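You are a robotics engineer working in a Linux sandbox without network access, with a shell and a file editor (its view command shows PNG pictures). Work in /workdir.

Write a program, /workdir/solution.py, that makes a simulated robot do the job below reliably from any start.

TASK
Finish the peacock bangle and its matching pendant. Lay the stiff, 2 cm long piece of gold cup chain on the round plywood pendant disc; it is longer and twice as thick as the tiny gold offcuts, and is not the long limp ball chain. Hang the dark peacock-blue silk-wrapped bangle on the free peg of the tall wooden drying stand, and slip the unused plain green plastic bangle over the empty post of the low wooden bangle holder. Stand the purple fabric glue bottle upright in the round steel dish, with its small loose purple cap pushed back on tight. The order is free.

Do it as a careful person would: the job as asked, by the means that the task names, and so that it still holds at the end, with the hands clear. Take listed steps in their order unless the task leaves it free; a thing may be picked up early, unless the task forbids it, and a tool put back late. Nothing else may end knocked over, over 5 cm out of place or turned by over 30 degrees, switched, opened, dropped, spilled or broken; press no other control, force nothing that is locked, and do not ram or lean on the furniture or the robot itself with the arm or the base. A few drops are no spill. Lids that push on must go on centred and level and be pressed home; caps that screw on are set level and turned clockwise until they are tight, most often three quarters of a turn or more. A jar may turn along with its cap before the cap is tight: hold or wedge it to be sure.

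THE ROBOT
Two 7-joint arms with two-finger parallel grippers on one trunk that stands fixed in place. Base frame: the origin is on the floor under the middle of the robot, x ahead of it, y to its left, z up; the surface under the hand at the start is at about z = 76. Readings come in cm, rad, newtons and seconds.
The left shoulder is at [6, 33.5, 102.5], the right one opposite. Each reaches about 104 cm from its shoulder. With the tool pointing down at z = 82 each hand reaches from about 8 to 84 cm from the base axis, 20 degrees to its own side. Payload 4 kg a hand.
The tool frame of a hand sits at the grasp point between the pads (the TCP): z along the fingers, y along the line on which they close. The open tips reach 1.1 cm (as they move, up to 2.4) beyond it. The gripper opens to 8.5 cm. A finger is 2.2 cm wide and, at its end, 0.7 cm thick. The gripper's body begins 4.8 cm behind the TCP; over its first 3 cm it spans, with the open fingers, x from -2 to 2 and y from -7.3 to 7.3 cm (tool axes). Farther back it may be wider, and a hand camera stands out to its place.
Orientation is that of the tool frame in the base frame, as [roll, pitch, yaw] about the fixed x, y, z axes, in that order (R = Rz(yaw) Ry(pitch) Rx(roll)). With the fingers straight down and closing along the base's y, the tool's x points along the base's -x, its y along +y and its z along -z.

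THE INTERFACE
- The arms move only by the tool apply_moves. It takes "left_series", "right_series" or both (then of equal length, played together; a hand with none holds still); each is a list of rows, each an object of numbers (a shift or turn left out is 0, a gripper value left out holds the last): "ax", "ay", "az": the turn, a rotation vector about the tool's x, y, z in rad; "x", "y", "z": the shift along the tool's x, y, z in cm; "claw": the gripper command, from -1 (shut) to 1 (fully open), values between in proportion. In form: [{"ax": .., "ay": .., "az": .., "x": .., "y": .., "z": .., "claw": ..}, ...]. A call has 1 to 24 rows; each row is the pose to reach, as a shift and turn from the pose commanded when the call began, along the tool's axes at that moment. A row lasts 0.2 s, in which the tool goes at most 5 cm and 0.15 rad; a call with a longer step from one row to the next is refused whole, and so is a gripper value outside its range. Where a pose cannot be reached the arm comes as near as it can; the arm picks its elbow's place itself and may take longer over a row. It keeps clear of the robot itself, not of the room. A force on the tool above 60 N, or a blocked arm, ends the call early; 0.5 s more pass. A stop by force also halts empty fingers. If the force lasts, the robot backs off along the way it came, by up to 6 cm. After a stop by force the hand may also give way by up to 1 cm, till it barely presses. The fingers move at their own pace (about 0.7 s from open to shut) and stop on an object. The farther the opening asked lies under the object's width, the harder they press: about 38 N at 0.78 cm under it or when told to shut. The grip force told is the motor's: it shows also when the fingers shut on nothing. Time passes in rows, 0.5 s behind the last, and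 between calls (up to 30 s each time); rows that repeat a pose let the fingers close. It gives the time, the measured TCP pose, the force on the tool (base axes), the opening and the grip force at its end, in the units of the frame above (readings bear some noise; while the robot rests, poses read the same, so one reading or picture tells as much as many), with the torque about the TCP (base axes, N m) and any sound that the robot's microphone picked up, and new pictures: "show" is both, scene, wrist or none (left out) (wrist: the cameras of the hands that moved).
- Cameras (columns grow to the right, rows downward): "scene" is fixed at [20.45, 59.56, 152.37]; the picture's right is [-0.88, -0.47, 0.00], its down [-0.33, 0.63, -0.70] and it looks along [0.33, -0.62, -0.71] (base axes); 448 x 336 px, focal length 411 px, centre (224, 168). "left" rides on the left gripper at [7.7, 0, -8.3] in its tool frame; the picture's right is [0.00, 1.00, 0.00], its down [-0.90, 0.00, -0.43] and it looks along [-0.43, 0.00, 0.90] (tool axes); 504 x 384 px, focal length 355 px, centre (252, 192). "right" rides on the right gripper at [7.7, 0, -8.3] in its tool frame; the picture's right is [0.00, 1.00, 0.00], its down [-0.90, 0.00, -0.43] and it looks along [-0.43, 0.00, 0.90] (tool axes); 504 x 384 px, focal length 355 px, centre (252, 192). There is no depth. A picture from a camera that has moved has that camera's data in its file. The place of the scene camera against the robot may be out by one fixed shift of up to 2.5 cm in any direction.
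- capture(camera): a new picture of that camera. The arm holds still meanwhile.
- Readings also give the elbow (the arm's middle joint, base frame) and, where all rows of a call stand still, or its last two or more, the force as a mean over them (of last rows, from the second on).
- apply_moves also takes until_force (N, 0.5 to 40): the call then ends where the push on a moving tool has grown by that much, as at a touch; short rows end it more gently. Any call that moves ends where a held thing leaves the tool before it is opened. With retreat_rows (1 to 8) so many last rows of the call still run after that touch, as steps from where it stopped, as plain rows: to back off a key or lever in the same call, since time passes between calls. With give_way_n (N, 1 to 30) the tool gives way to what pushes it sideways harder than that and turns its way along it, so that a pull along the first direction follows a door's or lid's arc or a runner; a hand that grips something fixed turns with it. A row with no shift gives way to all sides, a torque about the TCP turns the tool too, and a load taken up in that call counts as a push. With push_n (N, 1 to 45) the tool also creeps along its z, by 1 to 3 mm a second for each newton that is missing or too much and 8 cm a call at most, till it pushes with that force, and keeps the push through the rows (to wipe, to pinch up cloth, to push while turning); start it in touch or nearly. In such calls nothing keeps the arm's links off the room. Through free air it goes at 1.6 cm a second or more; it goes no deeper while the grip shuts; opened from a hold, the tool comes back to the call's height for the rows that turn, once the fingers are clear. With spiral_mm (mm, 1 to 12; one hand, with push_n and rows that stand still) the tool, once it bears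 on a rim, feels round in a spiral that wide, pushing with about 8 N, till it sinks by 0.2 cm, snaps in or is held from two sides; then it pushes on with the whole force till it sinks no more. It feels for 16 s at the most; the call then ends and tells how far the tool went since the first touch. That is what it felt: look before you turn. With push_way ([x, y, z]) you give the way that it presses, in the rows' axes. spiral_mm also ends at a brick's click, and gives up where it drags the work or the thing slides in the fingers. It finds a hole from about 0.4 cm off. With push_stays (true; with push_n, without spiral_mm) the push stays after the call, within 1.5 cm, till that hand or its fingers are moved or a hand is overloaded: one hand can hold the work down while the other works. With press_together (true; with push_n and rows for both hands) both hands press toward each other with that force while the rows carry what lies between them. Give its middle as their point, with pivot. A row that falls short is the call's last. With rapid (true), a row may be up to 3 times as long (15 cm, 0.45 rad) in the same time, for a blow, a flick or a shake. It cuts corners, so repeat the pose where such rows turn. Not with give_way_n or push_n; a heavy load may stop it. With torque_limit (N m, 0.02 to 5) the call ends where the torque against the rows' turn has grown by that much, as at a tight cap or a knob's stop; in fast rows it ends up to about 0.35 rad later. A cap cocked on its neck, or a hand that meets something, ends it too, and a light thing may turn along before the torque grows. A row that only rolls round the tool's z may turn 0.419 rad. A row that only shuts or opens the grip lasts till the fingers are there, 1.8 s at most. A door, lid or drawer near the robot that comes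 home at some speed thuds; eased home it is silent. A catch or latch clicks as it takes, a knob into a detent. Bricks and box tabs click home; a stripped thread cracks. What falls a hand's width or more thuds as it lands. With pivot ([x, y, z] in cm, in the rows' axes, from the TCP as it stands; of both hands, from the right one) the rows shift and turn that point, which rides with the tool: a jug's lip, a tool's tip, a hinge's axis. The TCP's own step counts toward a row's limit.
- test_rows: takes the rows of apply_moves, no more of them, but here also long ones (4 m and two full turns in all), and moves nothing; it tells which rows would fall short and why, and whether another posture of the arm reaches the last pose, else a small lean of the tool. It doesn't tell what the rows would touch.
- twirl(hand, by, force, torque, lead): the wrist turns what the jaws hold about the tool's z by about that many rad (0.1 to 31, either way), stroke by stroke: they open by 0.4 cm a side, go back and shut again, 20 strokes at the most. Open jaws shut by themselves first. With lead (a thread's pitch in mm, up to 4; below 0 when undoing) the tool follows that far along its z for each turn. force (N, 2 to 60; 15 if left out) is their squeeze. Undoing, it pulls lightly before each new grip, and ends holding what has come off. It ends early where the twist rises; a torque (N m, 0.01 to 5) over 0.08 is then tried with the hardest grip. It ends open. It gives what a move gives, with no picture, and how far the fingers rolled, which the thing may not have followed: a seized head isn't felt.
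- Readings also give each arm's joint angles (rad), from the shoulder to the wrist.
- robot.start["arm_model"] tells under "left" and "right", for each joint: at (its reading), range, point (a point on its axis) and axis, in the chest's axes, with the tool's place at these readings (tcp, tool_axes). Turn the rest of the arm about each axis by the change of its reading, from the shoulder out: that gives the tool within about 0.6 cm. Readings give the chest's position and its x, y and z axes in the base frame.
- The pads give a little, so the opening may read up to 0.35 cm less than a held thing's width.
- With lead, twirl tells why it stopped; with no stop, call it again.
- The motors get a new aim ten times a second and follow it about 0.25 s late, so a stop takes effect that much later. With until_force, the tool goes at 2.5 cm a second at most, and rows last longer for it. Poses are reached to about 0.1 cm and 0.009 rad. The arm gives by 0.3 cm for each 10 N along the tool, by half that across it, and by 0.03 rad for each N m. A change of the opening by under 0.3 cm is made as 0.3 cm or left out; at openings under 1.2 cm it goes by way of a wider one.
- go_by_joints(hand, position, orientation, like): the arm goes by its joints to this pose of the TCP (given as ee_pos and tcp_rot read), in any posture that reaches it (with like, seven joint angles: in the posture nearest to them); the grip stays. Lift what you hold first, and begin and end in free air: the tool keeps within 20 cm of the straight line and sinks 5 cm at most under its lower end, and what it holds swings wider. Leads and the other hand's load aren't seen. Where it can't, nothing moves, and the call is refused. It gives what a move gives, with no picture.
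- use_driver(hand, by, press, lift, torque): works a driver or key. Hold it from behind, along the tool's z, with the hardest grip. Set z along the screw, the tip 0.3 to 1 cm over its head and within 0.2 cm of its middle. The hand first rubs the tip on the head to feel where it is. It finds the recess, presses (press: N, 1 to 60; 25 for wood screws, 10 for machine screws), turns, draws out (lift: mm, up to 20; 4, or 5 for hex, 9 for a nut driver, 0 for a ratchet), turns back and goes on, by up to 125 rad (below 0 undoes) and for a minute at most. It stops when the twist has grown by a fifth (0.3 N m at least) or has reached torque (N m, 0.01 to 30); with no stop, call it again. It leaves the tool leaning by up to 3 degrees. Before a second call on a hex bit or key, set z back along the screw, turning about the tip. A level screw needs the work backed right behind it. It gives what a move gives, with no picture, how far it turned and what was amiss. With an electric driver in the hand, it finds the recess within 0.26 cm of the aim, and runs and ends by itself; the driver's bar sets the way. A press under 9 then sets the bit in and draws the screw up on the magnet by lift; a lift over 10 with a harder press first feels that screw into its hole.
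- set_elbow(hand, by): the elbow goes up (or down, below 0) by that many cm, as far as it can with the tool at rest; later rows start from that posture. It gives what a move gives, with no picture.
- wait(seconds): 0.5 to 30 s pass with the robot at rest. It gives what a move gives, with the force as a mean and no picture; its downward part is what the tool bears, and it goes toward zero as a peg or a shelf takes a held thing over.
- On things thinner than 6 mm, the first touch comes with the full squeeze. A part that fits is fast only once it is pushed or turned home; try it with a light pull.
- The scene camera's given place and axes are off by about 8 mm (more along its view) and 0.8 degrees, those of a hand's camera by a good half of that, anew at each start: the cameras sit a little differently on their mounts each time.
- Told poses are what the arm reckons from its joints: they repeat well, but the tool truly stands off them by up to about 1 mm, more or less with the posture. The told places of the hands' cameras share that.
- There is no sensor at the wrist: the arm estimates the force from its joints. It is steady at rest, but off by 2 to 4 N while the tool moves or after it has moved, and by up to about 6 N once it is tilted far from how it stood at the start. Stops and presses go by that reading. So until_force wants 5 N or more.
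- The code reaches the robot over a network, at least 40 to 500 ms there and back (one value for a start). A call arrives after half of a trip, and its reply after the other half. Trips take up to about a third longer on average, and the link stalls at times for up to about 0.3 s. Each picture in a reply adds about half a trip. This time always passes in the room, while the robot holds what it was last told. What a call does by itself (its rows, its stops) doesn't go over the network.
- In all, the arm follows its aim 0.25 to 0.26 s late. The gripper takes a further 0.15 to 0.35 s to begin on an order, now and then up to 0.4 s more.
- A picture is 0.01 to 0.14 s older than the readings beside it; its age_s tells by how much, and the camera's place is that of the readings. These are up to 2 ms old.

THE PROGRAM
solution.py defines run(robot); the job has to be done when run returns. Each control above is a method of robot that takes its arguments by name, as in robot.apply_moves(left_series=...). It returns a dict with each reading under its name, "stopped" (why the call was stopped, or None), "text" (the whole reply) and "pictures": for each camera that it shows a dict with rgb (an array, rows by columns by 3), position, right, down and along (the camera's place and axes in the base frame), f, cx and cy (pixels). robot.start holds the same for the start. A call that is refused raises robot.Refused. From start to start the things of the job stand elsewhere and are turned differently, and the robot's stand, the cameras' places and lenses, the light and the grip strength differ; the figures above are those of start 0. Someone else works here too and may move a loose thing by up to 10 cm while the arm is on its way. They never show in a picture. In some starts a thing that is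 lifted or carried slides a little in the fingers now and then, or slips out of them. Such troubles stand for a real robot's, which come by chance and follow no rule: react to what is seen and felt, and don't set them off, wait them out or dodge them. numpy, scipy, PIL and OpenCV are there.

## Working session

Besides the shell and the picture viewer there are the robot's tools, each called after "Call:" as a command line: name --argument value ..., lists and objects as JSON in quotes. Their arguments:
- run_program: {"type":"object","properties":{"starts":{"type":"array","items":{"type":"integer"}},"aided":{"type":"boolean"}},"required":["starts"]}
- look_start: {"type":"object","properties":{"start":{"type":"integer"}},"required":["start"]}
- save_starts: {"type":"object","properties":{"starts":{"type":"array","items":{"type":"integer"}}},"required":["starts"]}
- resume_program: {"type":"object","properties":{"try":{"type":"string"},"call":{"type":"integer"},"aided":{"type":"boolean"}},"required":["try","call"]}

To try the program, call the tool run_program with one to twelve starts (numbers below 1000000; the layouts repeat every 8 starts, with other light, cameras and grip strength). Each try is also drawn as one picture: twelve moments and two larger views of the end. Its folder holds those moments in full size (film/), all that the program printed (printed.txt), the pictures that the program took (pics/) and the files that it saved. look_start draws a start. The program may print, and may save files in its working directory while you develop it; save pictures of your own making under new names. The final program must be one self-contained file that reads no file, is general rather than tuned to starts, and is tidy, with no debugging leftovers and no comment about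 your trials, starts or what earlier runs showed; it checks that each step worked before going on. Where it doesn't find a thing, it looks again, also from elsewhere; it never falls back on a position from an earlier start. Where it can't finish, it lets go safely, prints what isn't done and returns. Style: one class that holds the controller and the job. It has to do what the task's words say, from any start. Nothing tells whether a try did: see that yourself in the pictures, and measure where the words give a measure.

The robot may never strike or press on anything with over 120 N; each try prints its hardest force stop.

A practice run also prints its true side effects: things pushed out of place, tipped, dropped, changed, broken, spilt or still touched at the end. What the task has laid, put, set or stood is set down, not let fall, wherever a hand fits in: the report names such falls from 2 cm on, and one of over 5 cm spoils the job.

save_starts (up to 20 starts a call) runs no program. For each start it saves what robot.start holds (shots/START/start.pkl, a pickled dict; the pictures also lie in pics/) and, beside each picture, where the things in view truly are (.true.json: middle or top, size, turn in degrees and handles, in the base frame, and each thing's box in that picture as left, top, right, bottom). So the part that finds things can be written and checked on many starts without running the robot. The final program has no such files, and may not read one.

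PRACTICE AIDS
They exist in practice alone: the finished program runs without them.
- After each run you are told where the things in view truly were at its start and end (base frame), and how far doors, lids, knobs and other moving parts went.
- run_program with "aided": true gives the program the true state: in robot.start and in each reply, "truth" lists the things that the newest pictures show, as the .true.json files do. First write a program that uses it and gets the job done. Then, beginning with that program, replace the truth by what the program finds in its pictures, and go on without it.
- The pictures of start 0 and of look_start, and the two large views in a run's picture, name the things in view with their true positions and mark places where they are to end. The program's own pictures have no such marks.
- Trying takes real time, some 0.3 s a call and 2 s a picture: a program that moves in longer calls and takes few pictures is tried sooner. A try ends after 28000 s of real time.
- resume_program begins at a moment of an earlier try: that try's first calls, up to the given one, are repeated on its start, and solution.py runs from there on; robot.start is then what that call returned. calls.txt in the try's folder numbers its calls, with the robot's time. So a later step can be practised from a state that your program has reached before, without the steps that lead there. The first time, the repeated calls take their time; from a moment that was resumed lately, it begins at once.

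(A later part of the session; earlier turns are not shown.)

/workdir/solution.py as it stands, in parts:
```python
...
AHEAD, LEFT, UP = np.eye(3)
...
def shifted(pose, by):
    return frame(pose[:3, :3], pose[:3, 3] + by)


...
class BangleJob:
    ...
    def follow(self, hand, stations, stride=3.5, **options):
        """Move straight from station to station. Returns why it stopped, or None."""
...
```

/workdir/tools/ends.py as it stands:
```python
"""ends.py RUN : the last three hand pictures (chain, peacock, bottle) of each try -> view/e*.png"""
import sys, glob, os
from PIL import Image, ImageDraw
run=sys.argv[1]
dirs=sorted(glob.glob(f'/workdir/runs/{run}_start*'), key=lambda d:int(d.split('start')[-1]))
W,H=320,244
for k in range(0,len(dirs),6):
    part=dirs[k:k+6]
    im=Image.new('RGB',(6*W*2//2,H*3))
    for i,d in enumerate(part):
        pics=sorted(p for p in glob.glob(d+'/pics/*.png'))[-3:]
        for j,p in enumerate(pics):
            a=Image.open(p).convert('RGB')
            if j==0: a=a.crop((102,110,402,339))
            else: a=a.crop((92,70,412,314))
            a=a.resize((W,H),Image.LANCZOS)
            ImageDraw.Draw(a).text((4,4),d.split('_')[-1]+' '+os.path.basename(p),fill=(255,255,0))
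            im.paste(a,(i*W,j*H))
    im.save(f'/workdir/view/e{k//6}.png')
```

```bash
cd /workdir; python3 tools/ends.py 071; ls -la view/e*.png; sed -n 1,416p src/6_job.py
```

```text
-rw-r--r-- 1 agent agent 2293418 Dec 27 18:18 view/e0.png
-rw-r--r-- 1 agent agent 2277730 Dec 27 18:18 view/e1.png
    # --------------------------------------------------------------------------------- looking

    def face(self, hand, target, distance, wishes):
        """Point a hand's camera at a target, if it can get there. Returns whether it did."""
        for _ in range(3):
            tool = self.vantage(hand, target, distance, wishes)
            if tool is None:
                break
            with contextlib.suppress(Setback, self.robot.Refused):
                self.travel(hand, tool)
                return True
            self.failed.append((hand, tool))
        return False

    def look_round(self, target, distance, count):
        """Pictures of a point from above, slanting from several sides, by a free hand."""
        hand = OTHER[self.held.hand] if self.held else min(
            HANDS, key=lambda h: np.linalg.norm(self.arms[h].shoulder - target))
        if not self.held:
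            self.park(OTHER[hand])
        self.set_opening(hand, FULL_OPENING)
        ahead = np.arctan2(*(target - self.arms[hand].shoulder)[1::-1])
        return [self.capture(hand) for side in (-1.1, 1.1, np.pi)[:count]
                if self.face(hand, target, distance, [leaning(ahead + side, 25 * DEGREE)[:, 2]])]

    def loose_things(self):
        """The things that are neither in the hand nor put in their place."""
        return [name for name in THINGS if not (self.held and name == self.held.name)
                and not (name in DESTINATIONS and self.is_done(name))]

    def survey(self):
        """Picture the whole table, each time from other places, and find all things on it."""
        first = not self.calibrated
        views = [self.as_view(hand, self.robot.start['pictures'][hand]) for hand in HANDS if first]
        for hand in HANDS:
            self.park(hand)
        for hand in HANDS:
            self.set_opening(hand, FULL_OPENING)
            for x, y, z, heading, tilt in SURVEY + self.random.uniform(-5, 5, 5) * (not first):
                axes = leaning(SIDE[hand] * heading * DEGREE, tilt * DEGREE)
                eye = [x, SIDE[hand] * y, z + self.table - TABLE_HEIGHT]
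                self.travel(hand, self.within_reach(hand, frame(axes, eye - axes @ CAMERA_PLACE)))
                views.append(self.capture(hand))
            self.park(hand)
        if first:
            self.calibrate(views)
            self.calibrated = True
        for name in self.loose_things():
            if name not in self.places or not self.confirm(name, views):
                self.search(name, views)
        self.map_clutter(views)

    def lose(self, name):
        """Note that a thing is no longer where it was believed to be."""
        self.last_seen[name] = carried(self.known()[name], THINGS[name].middle)
        self.places.pop(name, None)
        if self.held and self.held.name == name:
            self.held = None

    def find(self, name):
        """Look for a thing round the place where it was last, and then all over the table."""
        if name not in self.places and name in self.last_seen:
            views = self.look_round(np.append(self.last_seen[name][:2], self.table + 4), 38, 3)
            others = [other for other in self.loose_things() if other in self.places]
            for missing in [name] + [other for other in others if not self.review(other, views)]:
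                self.search(missing, views)
        if name not in self.places and not self.held and self.spare_surveys:
            self.spare_surveys -= 1
            self.survey()
        if name not in self.places:
            raise Setback(f'the {THINGS[name].title} is not to be found')

    def review(self, name, views, visible=0.6):
        """Where views show a thing's place well, refine its pose. False if it has gone."""
        fit = self.fit(name, self.places[name], views, RESTING)
        if fit.visible > visible and fit.match < LEAST_MATCH:
            self.lose(name)
        elif fit.visible > visible:
            self.adopt(name, fit.pose)
        return name in self.places

    def measure_grip(self, views):
        """See how the held thing sits in the fingers."""
        name, tool = self.held.name, self.tool(self.held.hand)
        if not self.feels_held():
            raise Setback('it is not in the fingers')
        if name == 'chain':                                  # the pads hide it
            return
        squash = np.diag([1, self.squash(), 1, 1])
        for _ in range(4):                                   # a long slide is followed in stages
            pose = tool @ self.held.grip @ squash
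            fit = self.plainest_fit(name, pose, views, (SLID, SLID_AND_TURNED), tool[:3, :3])
            if fit.match > 0.3:
                self.held.grip = np.linalg.inv(tool) @ fit.pose @ np.linalg.inv(squash)
            if fit.match <= 0.3 or np.linalg.norm(fit.pose[:3, 3] - pose[:3, 3]) < 0.7:
                break

    # ----------------------------------------------------------------------------------- steps

    def pick(self, name, plan, spot):
        """Take a thing, making sure by eye that it is there, first from afar and then close by."""
        hand, rule = plan.hand, HANDLING[name]
        in_thing = np.linalg.inv(self.places[name]) @ plan.grasp
        self.park(OTHER[hand])
        if self.is_wound(hand):
            self.park(hand)
        self.set_opening(hand, rule.opening)
        self.travel(hand, drawn_back(plan.grasp, STAND_OFF))
        seen_before = self.times_misled(name, self.places[name])
        view = self.look_at(name, hand, least=0 if seen_before else rule.convincing)
        if name == 'green' and len(self.plucked) < 6:
            self.pluck_thread(view)
        grasp = self.places[name] @ in_thing
        self.way_out = hand, [self.tool(hand)]
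        self.move(hand, [drawn_back(grasp, 5)])
        if self.feel(hand, grasp, force=10, stride=0.5) > 0.4:
            self.failed.append((hand, plan.grasp))
            raise Setback('the fingers met something')
        self.look_at(name, hand)
        self.move(hand, [self.places[name] @ in_thing])
        if name == 'chain':                                  # it is pinched right on its ground
            self.feel(hand, shifted(self.tool(hand), -UP), stride=0.2)
        self.set_opening(hand, rule.squeeze)
        self.held = Record(name=name, hand=hand, grip=self.grip_of(name, self.tool(hand)),
                           spot=spot, tries=0, match=USUAL_MATCH)
        del self.places[name]
        if not (self.feels_held() and rule.reads[0] < self.opening(hand) < rule.reads[1]):
            self.failed.append((hand, plan.grasp))
            self.release()
            self.lose(name)
            raise Setback(f'the fingers did not close on the {THINGS[name].title}')
        self.way_out = None

    def lift(self):
        """Raise the held thing a little; the green bangle must not take a thread along."""
        name, hand = self.held.name, self.held.hand
        raised = self.within_reach(hand, shifted(self.tool(hand), CARRY_HEIGHT * UP), 72.9)
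        self.move(hand, [raised], stride=1.5)
        if name == 'green' and self.snags < 3:
            view = self.capture(hand)
            self.measure_grip([view])
            wall = [(BANGLE_BORE + 0.08, height) for height in (0.4, 0.2, 0, -0.2, -0.35)]
            if self.pale_streaks(view, wall, GREEN).max() > 0.2:
                self.snags += 1
                self.set_down()
                raise Setback('a thread hangs on it')

    def pluck_thread(self, view):
        """If a thread lies across the green bangle, pinch it and lay it just clear of the wall."""
        out = self.thread_end(view)
        if out is None:
            return
        radius, height = PINCHES[len(self.plucked) % 2]
        pinches = {hand: self.pinch(hand, out, radius, height) for hand in HANDS}
        hand = min(HANDS, key=lambda h: pinches[h].cost + 0.5 * (h != view.hand))
        tool = pinches[hand].tool
        if tool is None:
            return
        self.plucked.append(out)
        self.park(OTHER[hand])
        self.set_opening(hand, PINCH_OPENING)
        self.travel(hand, shifted(tool, 4 * UP))
        self.way_out = hand, [shifted(tool, 6 * UP + 2 * out)]
        self.move(hand, [shifted(tool, 1.5 * UP)])
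        self.feel(hand, shifted(tool, -0.4 * UP), stride=0.2)
        self.set_opening(hand, 0)
        way = ((2, 0.5), (2, 3.5), (0.3 - height, 3.5), (0.3 - height, 2))
        self.follow(hand, [shifted(tool, up * UP + far * out) for up, far in way], stride=0.5)
        self.set_opening(hand, PINCH_OPENING)
        raise Setback('a thread had to be laid aside first')

    def look_at(self, name, hand, least=0):
        """Make sure with a hand's camera that a thing is still where it was. Returns the view."""
        before, view = self.places[name], self.capture(hand)
        if not self.confirm(name, [view], least=least):
            self.false_leads.append((name, before))
            self.lose(name)
            raise Setback(f'the {THINGS[name].title} is not where it was')
        middles = [carried(pose, THINGS[name].middle) for pose in (before, self.places[name])]
        if np.linalg.norm(middles[1] - middles[0]) > 1:
            raise Setback(f'the {THINGS[name].title} has moved')
        return view

    def watch(self, run_up):
        """Bring the free hand to where it sees the load and its run-up from the side."""
        name, hand = self.held.name, OTHER[self.held.hand]
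        target = carried(self.known()[name], THINGS[name].middle) - 0.4 * run_up
        across = np.cross(self.tool(self.held.hand)[:3, 2] + 0.01 * AHEAD, UP)
        across *= 0.87 / np.linalg.norm(across)
        self.set_opening(hand, FULL_OPENING)
        self.face(hand, target, max(22, 1.1 * THINGS[DESTINATIONS[name]].size),
                  [across - 0.5 * UP, -across - 0.5 * UP])

    def eyes(self, name):
        """Pictures of the held thing; where it takes care, the free hand watches too."""
        hands = HANDS if name in WATCHED else [self.held.hand]
        return [self.capture(hand) for hand in hands]

    def line_up(self, name):
        """Bring the held thing to the start of its run-up. Returns the tool's pose at the goal."""
        hand, destination = self.held.hand, DESTINATIONS[name]
        in_sight, clear_views = False, []
        for _ in range(8):
            self.find(destination)
            goal = self.goal(name)
            tool = self.best_placing(name, hand, self.held.grip, goal, self.obstacles(),
                                     self.tool(hand) if in_sight else None).tool
            if tool is None or not self.stands(destination):
                self.set_aside()
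                raise Setback('it cannot be put in its place like this')
            start = shifted(tool, goal.stations[0])
            distance, angle = apart(self.tool(hand), start)
            if in_sight and distance < 3 and angle < 0.4:
                self.move(hand, [start])
                if distance < HANDLING[name].play and angle < 0.15:
                    return tool
            else:
                self.park(OTHER[hand])
                if name == 'cap':                            # over the bottle the fingers hide it
                    self.travel(hand, shifted(start, STAND_OFF * start[:3, 2] * [-1, -1, 0]))
                    clear_views = [self.capture(hand)]
                    self.move(hand, [start])
                else:
                    self.travel(hand, start)
                if name in WATCHED:
                    self.watch(goal.stations[0])
            views = self.eyes(name)
            self.measure_grip(views)
            in_sight = self.confirm(destination, views + clear_views)
            if not in_sight:
                self.lose(destination)
        raise Setback('it could not be lined up')

    def bring_in(self, name, tool, goal):
        """Move the held thing along its run-up until it rests."""
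        hand = self.held.hand
        near = shifted(tool, goal.stations[-1])
        start = self.tool(hand)
        self.way_out = hand, [start]
        if self.feel(hand, near, force=8, stride=0.5) > 0.4:
            raise Setback('it met something on its way in')
        self.way_out = hand, [near, start]
        beyond = BANGLE_BORE * (self.squash() - 1) if name in BANGLES else 1    # these aren't felt
        self.feel(hand, shifted(tool, -beyond * UP), stride=0.2)

    def press_cap(self):
        """Push the cap down the nozzle bit by bit, keeping it in line, until it has snapped on."""
        hand, way = self.held.hand, self.goal('cap').way
        start, pushed, drift = self.tool(hand)[:3, 3], np.zeros(3), np.zeros(3)
        for _ in range(14):
            step = 0.2 * way - drift + (drift @ way) * way
            self.follow(hand, [shifted(self.tool(hand), step)])
            pushed, drift = pushed + step, self.tool(hand)[:3, 3] - start
            if -way @ self.state[hand + '_ft_force'] > (15 if self.capped else 25):
                break
        self.follow(hand, [shifted(self.tool(hand), drift - pushed)])       # the wrist unbends
        if not self.capped:
            raise Setback('it did not snap on')

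    def release(self):
        """Let go and draw the hand back."""
        name, hand = self.held.name, self.held.hand
        self.places[name] = self.known()[name]
        self.held = None
        self.set_opening(hand, HANDLING[name].opening)
        self.way_out = hand, [self.within_reach(hand, drawn_back(self.tool(hand), STAND_OFF), 72.9)]
        self.move(*self.way_out, stride=2)
        self.way_out = None

    def put(self, name):
        """Put the held thing in its place, let go and see where it has ended."""
        hand, destination = self.held.hand, DESTINATIONS[name]
        self.bring_in(name, self.line_up(name), self.goal(name))
        views = self.eyes(name)
        if not self.review(destination, views, 0.15):
            raise Setback(f'the {THINGS[destination].title} has gone')
        if name != 'cap':                                    # too little of the cap shows now
            self.measure_grip(views)
        if not self.at_goal(name):
            raise Setback('it is not over its place')
        if name == 'cap':
            self.press_cap()
        self.release()
        self.call('wait', seconds=1)
        views = [self.capture(h) for h in (HANDS if name in WATCHED else [hand])]
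        self.places[name] = self.settled(name)
        spreads = (RESTING, LOOSE) if name == 'bottle' else (RESTING,)    # only it can stay aslant
        if name == 'cap':
            self.check_cap(views)
        elif not self.confirm(name, views, spreads):
            self.lose(name)

    def check_cap(self, views):
        """Make sure that the cap sits on the nozzle; from then on it goes with the bottle."""
        self.places.setdefault('cap', frame(UPRIGHT, self.goal('cap').place))
        self.capped = self.review('cap', views, 0.3)
        self.places.pop('cap', None)

    def set_aside(self):
        """Set the held thing down on a free spot of the table."""
        name, hand = self.held.name, self.held.hand
        for spot in filter(None, [self.held.spot] + self.free_spots(name)):
            tool = self.best_placing(name, hand, self.held.grip, spot, self.obstacles()).tool
            if tool is not None:
                self.park(OTHER[hand])
                self.travel(hand, shifted(tool, spot.stations[0]))
                self.set_down()
                return
        raise Setback('there is no place to set it down')

    def set_down(self):
        """Lower the held thing until it rests, and let go."""
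        name, hand = self.held.name, self.held.hand
        underside = self.load(self.tool(hand))[:, 2].min()
        self.feel(hand, shifted(self.tool(hand), (self.table - underside - 0.6) * UP))
        self.release()
        self.lose(name)

    def recover(self):
        """Back off after a setback, and find out whether the load is still in the fingers."""
        self.call('wait', seconds=1)
        if self.held and self.held.name == 'cap' and self.capped:
            self.release()
            self.lose('cap')
        if self.held and not self.feels_held():
            self.lose(self.held.name)
        if self.way_out:
            (hand, stations), self.way_out = self.way_out, None
            self.follow(hand, stations, stride=1.5)

    def is_done(self, name):
        return self.capped if name == 'cap' else name in self.places and self.at_goal(name)

    def stands(self, name):
        return self.places[name][2, 2] > 0.99

    def bottle_hinders(self):
        """Whether the bottle has to be stood on the bare table before it can be capped.

        Out there a cap that slips from the fingers is easily picked up again.
        """
        way = self.free_spots('bottle', upright=True)[0].place - self.places['bottle'][:3, 3]
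        return not self.stands('bottle') or (
            np.linalg.norm(way) > 4 and self.plan('cap', self.goal('cap')) is None)

    def take(self, name, wanted=None):
        """Lift a thing for its place or a wanted spot, or else to lay it where that is possible."""
        for spot in [wanted] + self.free_spots(name):
            plan = self.plan(name, spot or self.goal(name))
            if plan:
                self.pick(name, plan, spot)
                self.lift()
                return
        points = carried(self.places[name], THINGS[name].points)
        self.clutter = np.concatenate([self.clutter, points])
        self.false_leads.append((name, self.places[name]))
        self.lose(name)
        raise Setback(f'no hand can get at the {THINGS[name].title}')

    def advance(self, name):
        """Make the next move on the way of a thing from wherever it is to its place."""
        if not self.held:
            self.find(DESTINATIONS[name])
            self.find(name)
            if self.is_done(name) or DESTINATIONS[name] not in self.places:
                return
            if name == 'cap' and self.bottle_hinders():
                self.take('bottle', *self.free_spots('bottle', upright=True))
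            else:
                self.take(name)
        self.held.tries += 1
        if self.held.spot or self.held.tries > 3:            # it is then taken with a fresh grip
            self.set_aside()
        else:
            self.put(name)

    def inspect(self, name):
        """Look again at a thing that was put earlier."""
        views = self.look_round(carried(self.places[name], THINGS[name].middle), 30, 1)
        if self.review(name, views) and name == 'bottle' and self.capped:
            self.check_cap(views)

    def attempt(self, title, step, *arguments):
        """Run a step, and back off if it meets with a setback. Returns whether it went through."""
        try:
            step(*arguments)
            return True
        except (Setback, self.robot.Refused) as trouble:
            print(f'{title}: {trouble}')
        if step != self.recover:
            self.attempt('backing off', self.recover)
        return False

    def work(self):
        any(self.attempt('survey', self.survey) for _ in range(3))
        for _ in range(3):
            self.false_leads, self.spare_surveys = [], 2
            for name in DESTINATIONS:
                for _ in range(9):
                    if not self.is_done(name):
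                        self.attempt(THINGS[name].title, self.advance, name)
                for step in (self.set_aside, self.set_aside, self.set_down):
                    if self.held:
                        self.attempt('letting go', step)
            for name in filter(self.is_done, EXPOSED):
                self.attempt('inspection', self.inspect, name)
            if all(map(self.is_done, DESTINATIONS)):
                break
        for hand in HANDS:
            any(self.attempt('parking', self.park, hand) for _ in range(2))
        undone = [THINGS[name].title for name in DESTINATIONS if not self.is_done(name)]
        print('Not done: ' + ', '.join(undone) if undone else 'The job is done.')


def run(robot):
    BangleJob(robot).work()
```

```bash
cd /workdir; cat src/5_move.py src/2_core.py; cat tools/xv.sh; cat exp/x20.py; cat exp/x19.py
```

```text
    # ---------------------------------------------------------------------------------- moving

    def series(self, hand, poses):
        """Poses as a hand's rows from where it is; a turn goes on smoothly past half a circle."""
        from_tool, rows, last = np.linalg.inv(self.tool(hand)), [], np.zeros(3)
        for step in from_tool @ np.array(poses):
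            vector = turn_vector(step[:3, :3])
            if np.linalg.norm(vector - last) > np.pi:
                vector *= 1 - 2 * np.pi / np.linalg.norm(vector)
            last = vector
            rows.append(dict(zip(('x', 'y', 'z', 'ax', 'ay', 'az'),
                                 map(float, [*step[:3, 3], *vector]))))
        return {hand + '_series': rows}

    def follow(self, hand, stations, stride=3.5, **options):
        """Move straight from station to station. Returns why it stopped, or None."""
        poses = along([self.tool(hand)] + stations, stride)
        for first in range(0, len(poses), 21):
            batch = poses[first:first + 21]
            if first and not options:
                self.raise_elbow(hand)
            lead = between(self.tool(hand), batch[0], 4.5)
            if len(lead) > 2:
                raise Setback('the arm did not follow')
            batch = lead + batch[1:] + batch[-1:] * (2 if first + 21 >= len(poses) else 0)
            reply = self.call('apply_moves', **self.series(hand, batch), **options)
            if self.is_laden(hand) and not self.feels_held():
                raise Setback(f'the {THINGS[self.held.name].title} slipped out of the fingers')
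            if reply['stopped']:
                return reply['stopped']
        return None

    def move(self, hand, stations, **options):
        """Move where nothing is to be touched, and make sure of arriving."""
        stopped = self.follow(hand, stations, **options)
        if stopped:
            raise Setback(f'the {hand} hand was stopped: {stopped}')
        distance, angle = apart(self.tool(hand), stations[-1])
        if distance > 1 or angle > 0.08:
            self.failed.append((hand, stations[-1]))
            raise Setback(f'the {hand} hand fell short')

    def feel(self, hand, tool, force=5, stride=0.3):
        """Go towards a pose until something is touched. Returns how far short of it that was."""
        self.follow(hand, [tool], stride, until_force=force)
        return apart(self.tool(hand), tool)[0]

    def set_opening(self, hand, opening):
        self.call('apply_moves', **{hand + '_series': [{'claw': 2 * opening / FULL_OPENING - 1}]})

    def within_reach(self, hand, tool, most=71.5):
        posture = self.posture(hand, tool)
        scale = np.clip(posture.stretch, 26, most) / posture.stretch
        return shifted(tool, (scale - 1) * posture.span)

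    def crossing(self, hand, goal, level):
        """Poses at one height from over the tool to over a goal, rolling as the wrist allows."""
        ends = self.tool(hand), goal
        here, there = (self.posture(hand, pose) for pose in ends)
        swings = np.array([swing(-UP, pose[:3, 2]) for pose in ends])
        spins = [np.arctan2(*(turn(-vector) @ pose[:3, 0])[1::-1])
                 for vector, pose in zip(swings, ends)]
        joints = self.state[hand + '_joint angles']
        roll = there.azimuth - here.azimuth - there.twist + SIDE[hand] * (joints[4] + joints[6])
        roll += wrapped(spins[1] - spins[0] - roll)
        shift, lean = goal[:3, 3] - ends[0][:3, 3], swings[1] - swings[0]
        count = int(max(np.hypot(*shift[:2]) / 3, (abs(roll) + np.linalg.norm(lean)) / 0.115)) + 2
        most = max(71.5, here.stretch, there.stretch)
        return [self.within_reach(hand, frame(
            turn(swings[0] + share * lean) @ leaning(spins[0] + share * roll, 0),
            [*(ends[0][:2, 3] + share * shift[:2]), level]), most)
            for share in np.linspace(0, 1, count)]

    def lowered(self, hand, across, bends, boxes, points):
        """A crossing bent sideways, and taken down until the load just clears what lies there."""
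        side = np.cross(UP, across[-1][:3, 3] - across[0][:3, 3])
        poses = []
        for phase, high in zip(np.linspace(0, np.pi, len(across)), across):
            pose = shifted(high, side * (np.sin([phase, 2 * phase]) @ bends))
            pose[2, 3] += self.table + CARRY_HEIGHT - self.load(pose)[:, 2].min()
            for rise in (0.5, 0.5, 1, 1, 1.5, 1.5, 2, 2, 2, 2, 3, 3):
                if self.crowding(hand, pose, boxes, points, 1.2, laden=True) < 0.2:
                    break
                pose[2, 3] = min(pose[2, 3] + rise, high[2, 3])
            poses.append(pose)
        for pose, level in zip(poses, maximum_filter1d([pose[2, 3] for pose in poses], 3)):
            pose[2, 3] = level
        return poses

    def risk(self, hand, route, goal, boxes, points):
        """The cost of a route: how near it comes to things, and how far its load could fall."""
        start, laden, across = self.tool(hand), self.is_laden(hand), route[:1] + along(route)
        upright = between(start, route[0])[1:] + between(route[-1], goal)[:-1]
        extra = 1.2 if laden else 2                          # a load is moved more slowly
        cost = max(self.crowding(hand, pose, boxes, points, extra, laden) for pose in across)
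        cost += TOUCH * any(self.crowding(hand, pose, boxes, points, 0, laden) >= TOUCH
                            for pose in upright)
        cost += 3 * any(np.isinf(self.posture(hand, pose).strain) for pose in across)
        if laden:
            corners = np.array([self.load(pose) for pose in along([start, *route, goal], 1)])
            middles, fall = corners.mean(axis=1), corners[1:, :, 2].min(axis=1) - self.table
            harm = 0.1 + ramp(fall, 3.5, 5) + 3 * ramp(middles[1:, 0] - self.table_edge, 3, 0)
            cost += 0.04 * harm @ np.linalg.norm(np.diff(middles, axis=0), axis=1)
        return cost

    def routes(self, hand, goal):
        """Free routes from over the tool to over a goal, the best first.

        An empty hand crosses at one height. A load is kept just over the table wherever it can be.
        """
        points, boxes = self.obstacles(arm=OTHER[hand]), hand_boxes(self.opening(hand))

        def rated(route, more=0.0):
            return more + self.risk(hand, route, goal, boxes, points), route

        level = []
        for rise in range(0, 31, 3):
            height = max(self.tool(hand)[2, 3], goal[2, 3]) + rise
            level.append(rated(self.crossing(hand, goal, height), 0.02 * rise))
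            if level[-1][0] < 0.1:
                break
        routes = [min(level, key=itemgetter(0))]
        if self.is_laden(hand):
            routes += [rated(self.lowered(hand, routes[0][1], bends, boxes, points))
                       for bends in itertools.product(np.arange(-3, 4) * 0.12, (0, -0.1, 0.1))]
        return [route for cost, route in sorted(routes, key=itemgetter(0)) if cost < TOUCH]

    def back_out(self, hand):
        """Take a hand sideways from under whatever keeps it from rising. Returns whether it did."""
        start, laden = self.tool(hand), self.is_laden(hand)
        points, boxes = self.obstacles(arm=OTHER[hand]), hand_boxes(self.opening(hand))
        options = [(0, start)] + [
            (0.1 * distance, shifted(start, distance * turn(UP * heading)[:, 0]))
            for distance in (3, 6, 9, 13) for heading in np.arange(12) * np.pi / 6]

        def trouble(tool):
            costs = [self.crowding(hand, pose, boxes, points, 1.2, laden)
                     for pose in along([start, tool, shifted(tool, 20 * UP)], 1.5)]
            over_edge = laden * ramp(tool[0, 3] - self.table_edge, 5, 0)
            return max(costs) + np.mean(costs) + 3 * over_edge

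        tool = self.cheapest(hand, options, trouble).tool
        if tool is None or tool is start:
            return False
        self.move(hand, [tool], stride=1.5)
        return True

    def can_follow(self, hand, poses):
        samples = [poses[i] for i in sorted({*np.linspace(0, len(poses) - 1, 24).astype(int)})]
        return 'fall short' not in self.call('test_rows', **self.series(hand, samples))['text']

    def travel(self, hand, goal):
        """Take the tool to a pose by a free route, or high up by the joints if the arm cannot."""
        self.raise_elbow(hand)
        routes = self.routes(hand, goal)
        if not routes and self.back_out(hand):
            routes = self.routes(hand, goal)
        if not routes:
            self.failed.append((hand, goal))
            raise Setback(f'the {hand} hand has no free way')
        route = next((route for route in routes if self.can_follow(hand, route + [goal])), None)
        if route and self.is_laden(hand) and self.held.name == 'bottle':
            self.carry_bottle(hand, route)
        elif route:
            self.move(hand, route, stride=2 if self.is_laden(hand) else 3.5)
        else:
            level = max(self.table + 36, *(route[0][2, 3] for route in routes))
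            first, *_, last = self.crossing(hand, goal, level)
            self.follow(hand, [first])
            self.go_by_joints(hand, last)
        self.raise_elbow(hand)
        if apart(self.tool(hand), goal)[0] > 0.3:
            self.move(hand, [goal])

    def carry_bottle(self, hand, route):
        """Follow a route in short legs, as the bottle would sweep the table if it slid unseen."""
        poses = along([self.tool(hand)] + route, 2)
        for first in range(0, len(poses), 3):
            self.check_for_slide()
            self.raise_elbow(hand)
            self.move(hand, poses[first:first + 3], stride=2.5)
        self.check_for_slide()

    def check_for_slide(self):
        """Make sure that the load still shows where it should; if not, see where it is now."""
        def match():
            return self.fit(name, self.known()[name], [self.capture(self.held.hand)], FIXED).match

        name = self.held.name
        if match() < self.held.match - 0.2:
            self.watch(UP)
            self.measure_grip(self.eyes(name))
            self.held.match = match()
            raise Setback(f'the {THINGS[name].title} has slid in the fingers')

    def go_by_joints(self, hand, tool):
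        """Go to a pose through free air, and end in the posture that the plans assume."""
        self.call('go_by_joints', hand=hand, position=tool[:3, 3].tolist(),
                  orientation=Rotation.from_matrix(tool[:3, :3]).as_euler('xyz').tolist(),
                  like=[float(angle) for angle in self.posture(hand, tool).joints])

    def is_wound(self, hand):
        """Whether shoulder or wrist have swung far from the posture that the plans assume."""
        assumed = self.posture(hand, self.tool(hand)).joints
        return abs(np.subtract(self.state[hand + '_joint angles'], assumed)[:5]).max() > 1.2

    def raise_elbow(self, hand):
        """Bring an elbow that has sagged back to where the plans assume it."""
        sag = self.posture(hand, self.tool(hand)).elbow[2] - self.state[hand + '_elbow'][2]
        if sag > 3:
            self.call('set_elbow', hand=hand, by=float(min(sag, 40)))

    def park(self, hand):
        """Take a hand out to its side, high above the table, and unwind its arm there."""
        pose = frame(leaning(SIDE[hand] * 30 * DEGREE, 20 * DEGREE),
                     [50, SIDE[hand] * 60, self.table + 36])
        if apart(self.tool(hand), pose)[0] > 2:
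            gap = self.tool(OTHER[hand])[:3, 3] - self.tool(hand)[:3, 3]
            if gap[2] > 0 and np.linalg.norm(gap) < 40 and not self.is_laden(OTHER[hand]):
                self.park(OTHER[hand])                       # it hovers over this one
            self.travel(hand, pose)
        if self.is_wound(hand):
            with contextlib.suppress(self.robot.Refused):
                self.go_by_joints(hand, pose)


class Setback(Exception):
    """A step did not work out and has to be planned anew."""


class BangleJob:
    """The controller and the job."""

    def __init__(self, robot):
        self.robot = robot
        self.state = dict(robot.start)
        self.random = np.random.default_rng(0)
        self.table, self.table_edge = TABLE_HEIGHT, WORK_AREA[0][0]
        self.mounts = {hand: np.eye(4) for hand in HANDS}    # corrections of the told cameras
        self.gains = {hand: np.ones(3) for hand in HANDS}
        self.arms = {hand: self.measure_arm(robot.start['arm_model'][hand]) for hand in HANDS}
        self.clutter = np.empty((0, 3))                      # points on all that is not the job's
        self.places = {}                                     # poses of the things that lie free
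        self.plucked = []                                    # ways in which threads were pulled off
        self.snags = 0                                       # how often one came up with its bangle
        self.held = None                                     # name, hand and pose in the tool
        self.last_seen = {}                                  # where things were before they went
        self.way_out = None                                  # hand and stations to back off along
        self.capped = False                                  # the cap has been heard to snap on
        self.calibrated = False
        self.spare_surveys = 0
        self.false_leads = []                                # names and places that led to nothing
        self.failed = []                                     # hands and poses that did not work

    # -------------------------------------------------------------------------------- readings

    def call(self, control, **arguments):
        reply = getattr(self.robot, control)(**arguments)
        self.state.update(reply)
        if self.held and self.held.name == 'cap' and 'snap' in reply['text']:
            self.capped = True
        return reply

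    def tool(self, hand):
        axes = Rotation.from_euler('xyz', self.state[hand + '_tcp_rot']).as_matrix()
        return frame(axes, self.state[hand + '_ee_pos'])

    def opening(self, hand):
        return float(np.clip(self.state[hand + '_opening'], 0, FULL_OPENING))

    def is_laden(self, hand):
        return self.held is not None and self.held.hand == hand

    def load(self, tool):
        """The corners of the held thing for a pose of the tool."""
        return carried(tool @ self.held.grip, THINGS[self.held.name].corners)

    def feels_held(self):
        hand = self.held.hand
        return self.opening(hand) > 0.2 and self.state[hand + '_grasp_force'] > 1

    def squash(self):
        """The share of its width that the held thing keeps between the pads."""
        rule = HANDLING[self.held.name]
        return self.opening(self.held.hand) / rule.width if rule.squeeze else 1

    def known(self):
        """The poses of all things whose place is known, the held one included."""
        if not self.held:
            return dict(self.places)
        return {**self.places, self.held.name: self.tool(self.held.hand) @ self.held.grip}

    def known_parts(self, but=None):
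        return [carried(pose, corners) for name, pose in self.known().items() if name != but
                for _, corners in THINGS[name].parts]

    def measure_arm(self, model):
        """An arm's shoulder, the lengths of its links, and points on its upper arm when parked."""
        shoulder, elbow, wrist, tool = \
            np.array(model['point'][1::2] + [model['tcp']]) + self.state['chest position']
        upper = np.linalg.norm(elbow - shoulder)
        return Record(shoulder=shoulder, upper=upper, fore=np.linalg.norm(wrist - elbow),
                      hand=np.linalg.norm(tool - wrist),
                      parked=skin([rod(LINK_RADIUS + 4, shoulder, shoulder + upper * UP)], 2.5))

    def arm_parts(self, hand, margin):
        """An arm as it stands, as short convex parts."""
        tool, arm = self.tool(hand), self.arms[hand]
        parts = list(carried(tool, hand_parts(self.opening(hand), margin)))
        joints = [tool[:3, 3] - arm.hand * tool[:3, 2], self.state[hand + '_elbow'],
                  arm.shoulder, arm.shoulder - 28 * UP]
        for start, end in zip(joints, joints[1:]):
            stations = np.linspace(start, end, 9)
            parts += [rod(LINK_RADIUS + 1 + margin, a, b) for a, b in zip(stations, stations[1:])]
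        return parts

#!/bin/bash
cd /workdir; ./build.sh dev >/dev/null; echo "VARIANT = $2" >> solution.py; cat src/resume.py exp/$1.py >> solution.py


def run(robot):
    CAL, LIKE, N, PLACE, BEFORE = VARIANT
    j = revive(robot, LIKE, N); j.n = 0; j.capped = True
    j.mounts, j.gains, j.table = pickle.load(open(f'/workdir/exp/cal_{CAL}.pkl', 'rb'))
    j.places['green'] = frame(UPRIGHT, [*PLACE, j.table + 0.6]); ims = []
    j.plucked = [turn(UP * a * DEGREE)[:, 0] for a in BEFORE]
    c0 = j.places['green'][:3, 3] + 3.4 * turn(UP * 150 * DEGREE)[:, 0]
    def snap(v, tag):
        s = carried(j.projector(v), np.array([c0]))[0]; p = s[:2] / s[2]; k = 150 / (5.5 * v.lens[0, 0] / s[2])
        im = cv2.warpAffine(v.rgb[..., ::-1], np.array([[k, 0, 150 - k * p[0]], [0, k, 150 - k * p[1]]]), (300, 300), flags=cv2.INTER_CUBIC)
        im = np.clip(im * 1.5, 0, 255).astype(np.uint8); cv2.putText(im, tag, (3, 16), 0, 0.55, (0, 255, 255), 2); ims.append(im)
    true_end = j.thread_end
    def thread_end(v):
        w = true_end(v); snap(v, '-' if w is None else '%.0f' % np.degrees(np.arctan2(w[1], w[0]))); return w
    j.thread_end = thread_end
    try:
        for _ in range(7):
            if not j.held:
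                j.attempt('find', j.find, 'green'); j.attempt('green', j.take, 'green')
        if j.held:
            h = j.held.hand; j.set_down(); snap(j.capture(h), 'end')
    finally:
        ims += [np.zeros_like(ims[0])] * (6 - len(ims))
        cv2.imwrite('/workdir/view/s%d.png' % time.time(), np.hstack(ims[:5] + ims[-1:] if len(ims) > 6 else ims))


def run(robot):
    CAL, LIKE, N, PLACE, STEPS = VARIANT
    j = revive(robot, LIKE, N); j.n = 0; j.capped = True
    j.mounts, j.gains, j.table = pickle.load(open(f'/workdir/exp/cal_{CAL}.pkl', 'rb'))
    j.places['green'] = frame(UPRIGHT, [*PLACE, j.table + 0.6])
    eye = min(HANDS, key=lambda h: np.linalg.norm(j.tool(h)[:2, 3] - PLACE)); hover = j.tool(eye); ims = []
    c0 = j.places['green'][:3, 3] + 3.4 * turn(UP * 150 * DEGREE)[:, 0]
    def snap(hand, tag):
        v = j.capture(hand); s = carried(j.projector(v), np.array([c0]))[0]; p = s[:2] / s[2]; k = 190 / (4.5 * v.lens[0, 0] / s[2])
        im = cv2.warpAffine(v.rgb[..., ::-1], np.array([[k, 0, 190 - k * p[0]], [0, k, 190 - k * p[1]]]), (380, 380), flags=cv2.INTER_CUBIC)
        im = np.clip(im * 1.5, 0, 255).astype(np.uint8)
        cv2.putText(im, '%s w%.2f' % (tag, j.opening(hand)), (5, 20), 0, 0.6, (0, 255, 255), 2); ims.append(im); return v
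    try:
        v = snap(eye, 'before')
        for hand, radius, height, opening, PATH in STEPS:
            j.confirm('green', [v]); out = j.thread_end(v)
            if out is None: break
            j.plucked.append(out)
            tool = j.pinch(hand, out).tool
            tool = shifted(tool, (radius - 3.55 - PAD_HALF_WIDTH) * out + height * UP)
            j.park(OTHER[hand]); j.set_opening(hand, opening)
            j.travel(hand, shifted(tool, 4 * UP)); snap(hand, 'over')
            j.move(hand, [shifted(tool, 1.5 * UP)])
            j.feel(hand, shifted(tool, -0.6 * UP), stride=0.2); snap(hand, 'down')
            j.set_opening(hand, 0); snap(hand, 'shut')
            for up, far in PATH:
                why = j.follow(hand, [shifted(tool, up * UP + far * out)], stride=0.3); snap(hand, '%.1f %.1f %s' % (up, far, 'X' if why else ''))
            j.set_opening(hand, opening); snap(hand, 'open')
            j.move(hand, [shifted(tool, 6 * UP + 2 * out)])
            if hand != eye: j.park(hand)
            j.set_opening(eye, 8.3); j.travel(eye, hover); v = snap(eye, 'after')
    finally:
        ims += [np.zeros_like(ims[0])] * (-len(ims) % 4)
        cv2.imwrite('/workdir/view/a.png', np.vstack([np.hstack(ims[i:i + 4]) for i in range(0, len(ims), 4)]))
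```

View /workdir/view/e0.png

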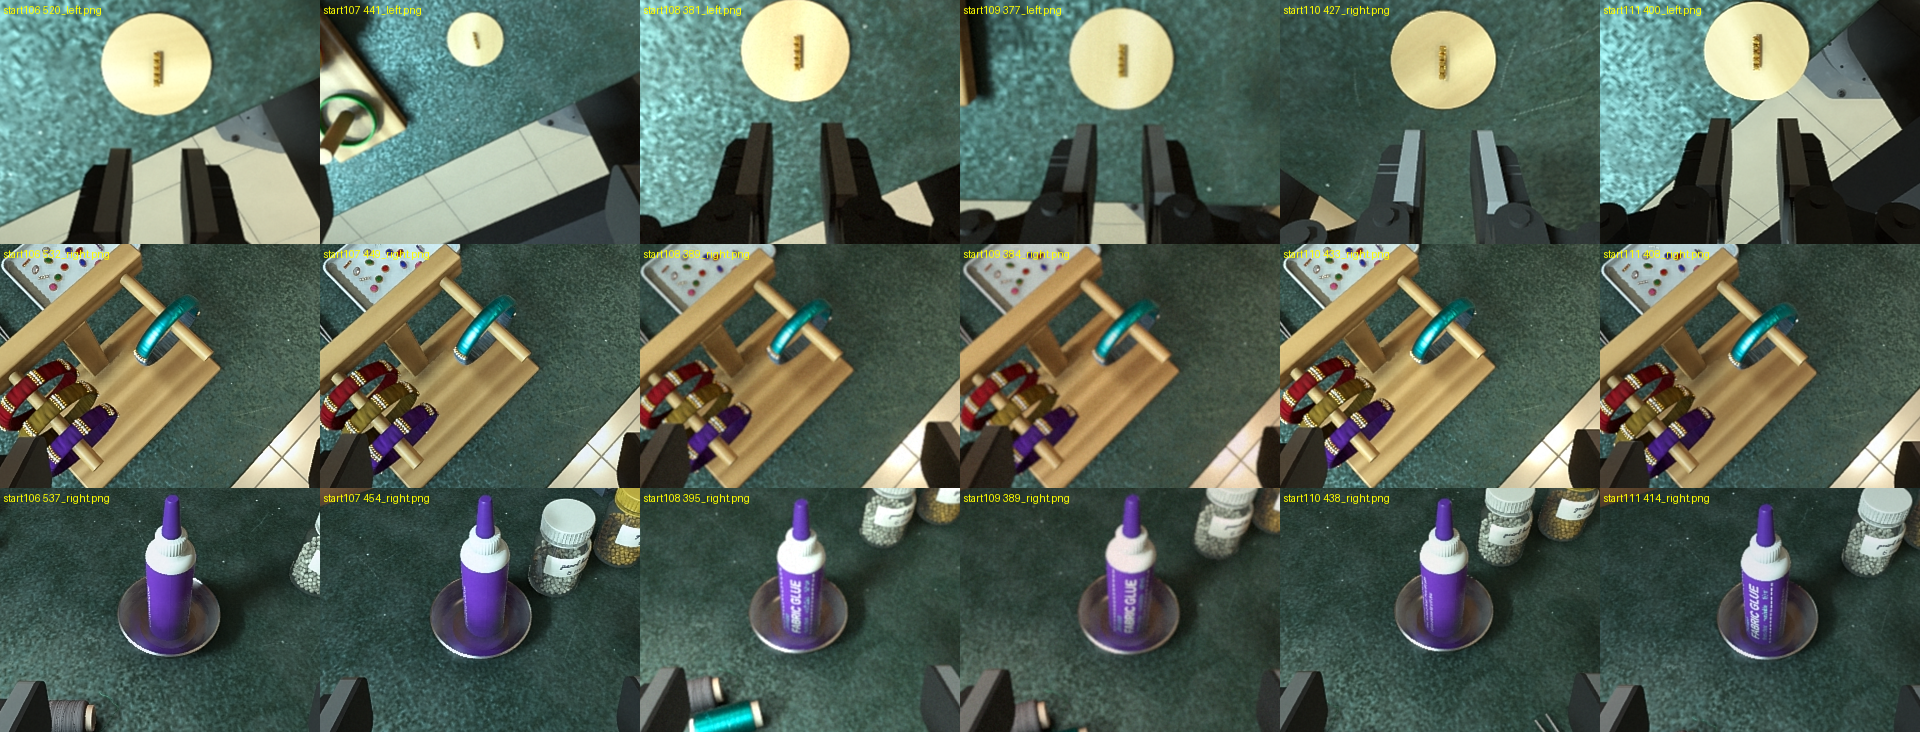

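View /workdir/view/e1.png

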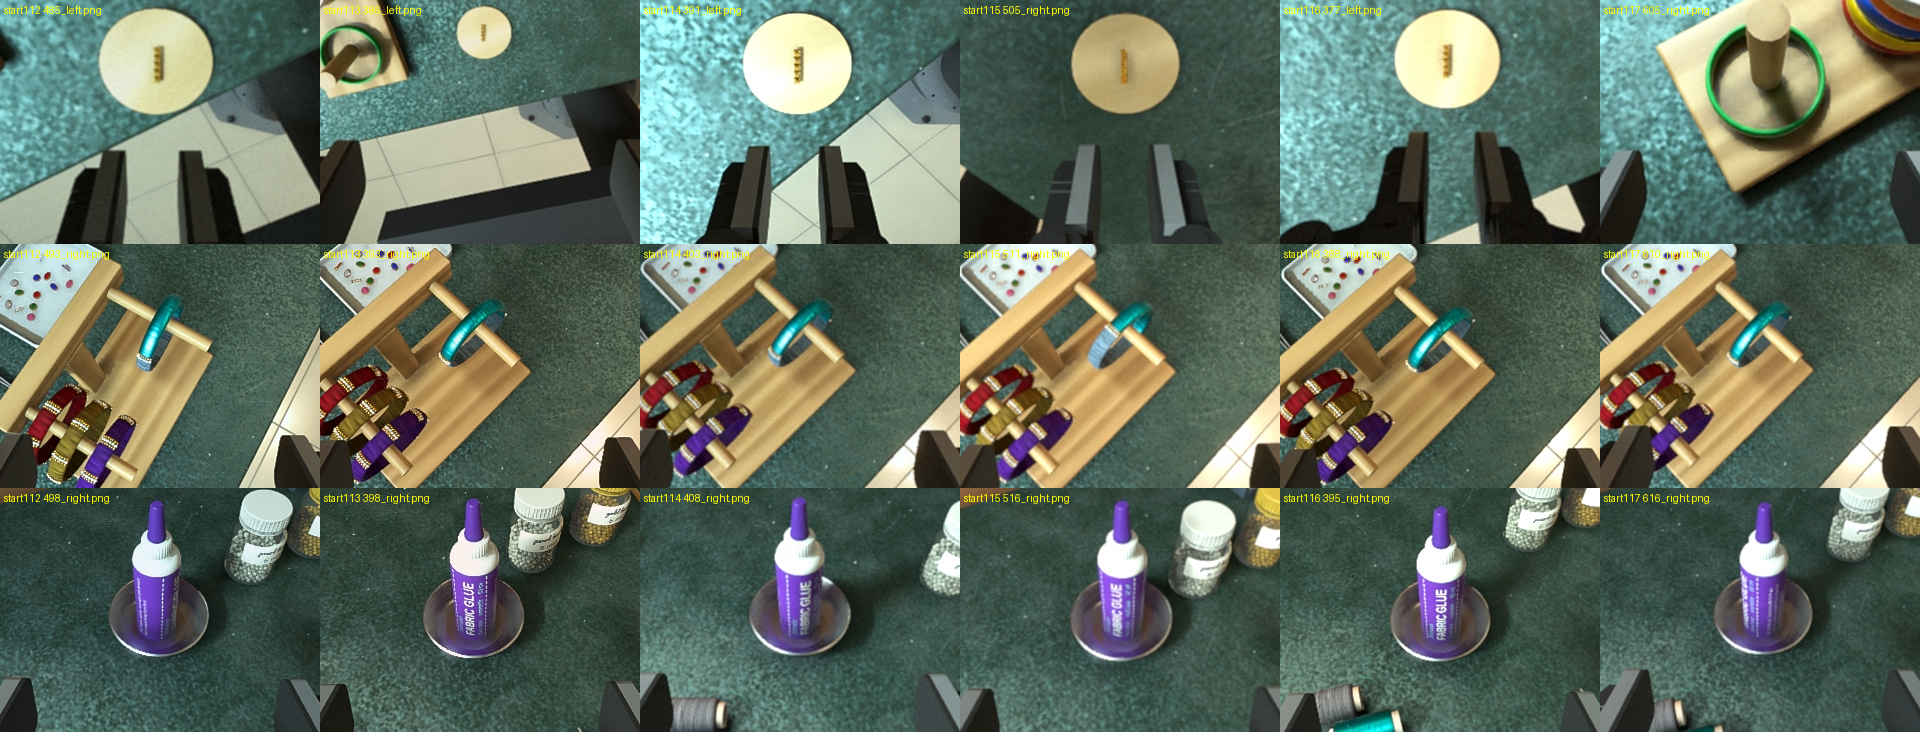

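```bash
cd /workdir; grep -n "PINCH_OPENING" src/*.py | head; python3 - <<'E'
import sys; sys.path.insert(0,'tools')
p='src/6_job.py'; s=open(p).read()
old="""        way = ((2, 0.5), (2, 3.5), (0.3 - height, 3.5), (0.3 - height, 2))
        self.follow(hand, [shifted(tool, up * UP + far * out) for up, far in way], stride=0.5)
"""
new="""        for up, far in ((2, 0.5), (2, 3.5), (0.3 - height, 3.5), (0.3 - height, 2)):
            for _ in range(2):                               # so fine a hold is not always felt
                if not self.follow(hand, [shifted(tool, up * UP + far * out)], stride=0.5):
                    break
"""
assert old in s
open(p,'w').write(s.replace(old,new))
E
rm -f view/s1*.png; tools/xv.sh x20 "('071_start117','069_start93',322,(78.7,-0.4),[144])"; tail -3 solution.py; grep -n "def thread_end" -A48 src/3_vision.py; grep -n "def pinch" -A24 src/4_plan.py
```

```text
src/1_head.py:310:FULL_OPENING, PINCH_OPENING = 8.5, 2.0
src/4_plan.py:201:        points, boxes, options = self.obstacles(but='green'), hand_boxes(PINCH_OPENING), []
src/4_plan.py:205:            tips[2] = self.table + height + abs(axes[2, :2]) @ [PAD_HALF_WIDTH, PINCH_OPENING / 2]
src/6_job.py:161:        self.set_opening(hand, PINCH_OPENING)
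src/6_job.py:169:        self.set_opening(hand, PINCH_OPENING)
    finally:
        ims += [np.zeros_like(ims[0])] * (6 - len(ims))
        cv2.imwrite('/workdir/view/s%d.png' % time.time(), np.hstack(ims[:5] + ims[-1:] if len(ims) > 6 else ims))
342:    def thread_end(self, view):
343-        """The way from the green bangle's middle to the longest end of a thread on it, or None."""
344-        on_top = self.pale_streaks(view, np.linspace((3.15, 0.56), (3.35, 0.42), 3), BLUE)
345-        beside = self.pale_streaks(view, np.linspace((3.9, -0.15), (4.3, -0.55), 4), BLUE)
346-        across = np.median(maximum_filter1d(on_top, 5, mode='wrap'), axis=0)
347-        length = maximum_filter1d(beside, 13, mode='wrap').sum(axis=0)
348-        crossed = across > max(0.1, 0.4 * across.max())
349-        ways = revolved([(1, 0)], BEARINGS) @ self.places['green'][:3, :3].T
350-        for tried in self.plucked[-1:]:
351-            length -= ways @ tried > 0.98
352-        return ways[crossed][(length + 0.1 * across)[crossed].argmax()] if crossed.any() else None
353-
354-    def confirm(self, name, views, spreads=(RESTING,), least=0):
355-        """Whether a thing is still seen about where it was; if so its pose is refined."""
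356-        fit = self.plainest_fit(name, self.places[name], views, spreads)
357-        if fit.match < max(least, LEAST_MATCH) or fit.visible < 0.1:
358-            return False
359-        self.adopt(name, fit.pose)
360-        return True
361-
362-    def adopt(self, name, pose):
363-        self.places[name] = pose
364-        if name == 'bottle' and self.at_goal(name):          # the dish's floor is level
365-            x, y, _ = carried(pose, THINGS[name].middle)
366-            self.places[name] = frame(UPRIGHT, [x, y, self.goal(name).place[2]])
367-
196:    def pinch(self, hand, out, radius, height):
197-        """The most upright tool pose with the finger tips at one side of the green bangle."""
198-        middle = self.places['green'][:3, 3]
199-        upright = [leaning(np.arctan2(-out[1], -out[0]), 0, flipped) for flipped in (False, True)]
200-        lean = np.cross(middle - self.arms[hand].shoulder, UP)
201-        points, boxes, options = self.obstacles(but='green'), hand_boxes(PINCH_OPENING), []
202-        for axes, tilt in itertools.product(upright, np.arange(0, 25, 2)):
203-            axes = turn(tilt * DEGREE * lean / np.linalg.norm(lean)) @ axes
204-            tips = middle + radius * out
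205-            tips[2] = self.table + height + abs(axes[2, :2]) @ [PAD_HALF_WIDTH, PINCH_OPENING / 2]
206-            options.append((tilt / 3, frame(axes, tips - tip_reach(0) * axes[:, 2])))
207-        return self.cheapest(hand, options, lambda tool: self.crowding(hand, tool, boxes, points))
208-
209-    def doubt(self, hand, tool):
210-        """A cost for a pose much like one that has failed."""
211-        return 2 * sum(other == hand and np.less(apart(failed, tool), (10, 0.4)).all()
212-                       for other, failed in self.failed)
213-
214-    def vantage(self, hand, target, distance, wishes):
215-        """A tool pose whose camera has a clear sight of a point, near one of some directions."""
216-        points, boxes, options = self.obstacles(arm=OTHER[hand]), hand_boxes(FULL_OPENING), []
217-        for heading, slope, farther, flipped in itertools.product(
218-                np.arange(24) * np.pi / 12, (20, 35, 50, 70, 90), (1, 1.3, 1.7), (False, True)):
219-            sight = leaning(heading, (90 - slope) * DEGREE)[:, 2]
220-            axes = leaning(heading, (90 - slope + (-20 if flipped else 20)) * DEGREE, flipped)
```

Call:
resume_program --try "071_start117" --call 255

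```text
start 117: the program ran to its end; ended at 704 s after 133 calls; force stops 0; side effects: none; picture: runs/077_start117/film.png
truly, at the start (base frame, cm): gold cup chain middle [76.3, 29.7, 76.2], turned 6.0 degrees; plywood pendant disc middle [50.1, 22.2, 76.1], turned -3.0 degrees; peacock silk bangle middle [80.1, 19.2, 76.6], turned -90.0 degrees; drying peg top [55.0, -25.5, 92.7], turned -90.0 degrees; plastic bangle middle [78.6, -0.4, 76.6], turned -90.0 degrees; front bangle post top [52.4, 36.0, 77.4], turned -90.0 degrees; fabric glue bottle middle [73.2, 5.3, 77.9], turned 94.0 degrees; steel dish middle [93.2, -8.5, 77.6], turned -83.0 degrees; beaded silk bangle middle [53.2, -14.5, 89.7], turned -90.0 degrees; beaded silk bangle middle [55.6, -14.5, 89.7], turned -90.0 degrees; beaded silk bangle middle [58.0, -14.5, 89.7], turned -90.0 degrees; plastic bangle middle [61.5, 36.1, 82.9], turned -18.0 degrees; plastic bangle middle [61.7, 35.9, 81.7], turned -36.0 degrees; plastic bangle middle [61.6, 36.1, 80.5], turned -54.0 degrees; plastic bangle middle [61.4, 35.8, 79.3], turned -72.0 degrees; bangle holder middle [57.0, 36.0, 80.6], turned -90.0 degrees
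truly, at the end (base frame, cm): gold cup chain middle [76.3, 29.7, 76.2], turned 6.0 degrees; plywood pendant disc middle [50.1, 22.2, 76.1], turned -3.0 degrees; peacock silk bangle middle [80.1, 19.2, 76.6], turned -90.0 degrees; plastic bangle middle [79.8, 0.1, 76.6], turned -93.0 degrees; front bangle post top [52.4, 36.0, 77.4], turned -90.0 degrees; fabric glue bottle middle [93.2, -8.5, 84.0], turned -180.0 degrees; steel dish middle [93.2, -8.5, 77.6], turned -83.0 degrees; silk thread spool middle [85.3, 3.0, 77.4], turned 166.0 degrees; silver thread end middle [84.2, 10.3, 76.0]; gold ball chain middle [77.3, 15.1, 76.1]; teal thread end middle [88.7, 1.3, 76.1]; silk thread spool middle [89.0, 5.1, 77.4], turned 165.0 degrees; gold chain offcut middle [82.2, 14.6, 76.1], turned -90.0 degrees; green stone strip middle [83.1, 14.3, 76.1], turned -164.0 degrees; tweezers middle [73.5, -14.4, 76.4], turned -2.0 degrees; pearl bead chain middle [72.9, 17.4, 76.1]
truly, parts that move: tweezer leg turns from 0 (shut) to 5 (open) degrees: -0 at the start, -0 to -0 on the way, -0 at the end
green: a thread had to be laid aside first
green: a thread had to be laid aside first
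green: a thread had to be laid aside first
green: a thread hangs on it
green: a thread had to be laid aside first
green: a thread had to be laid aside first
green: a thread hangs on it
```

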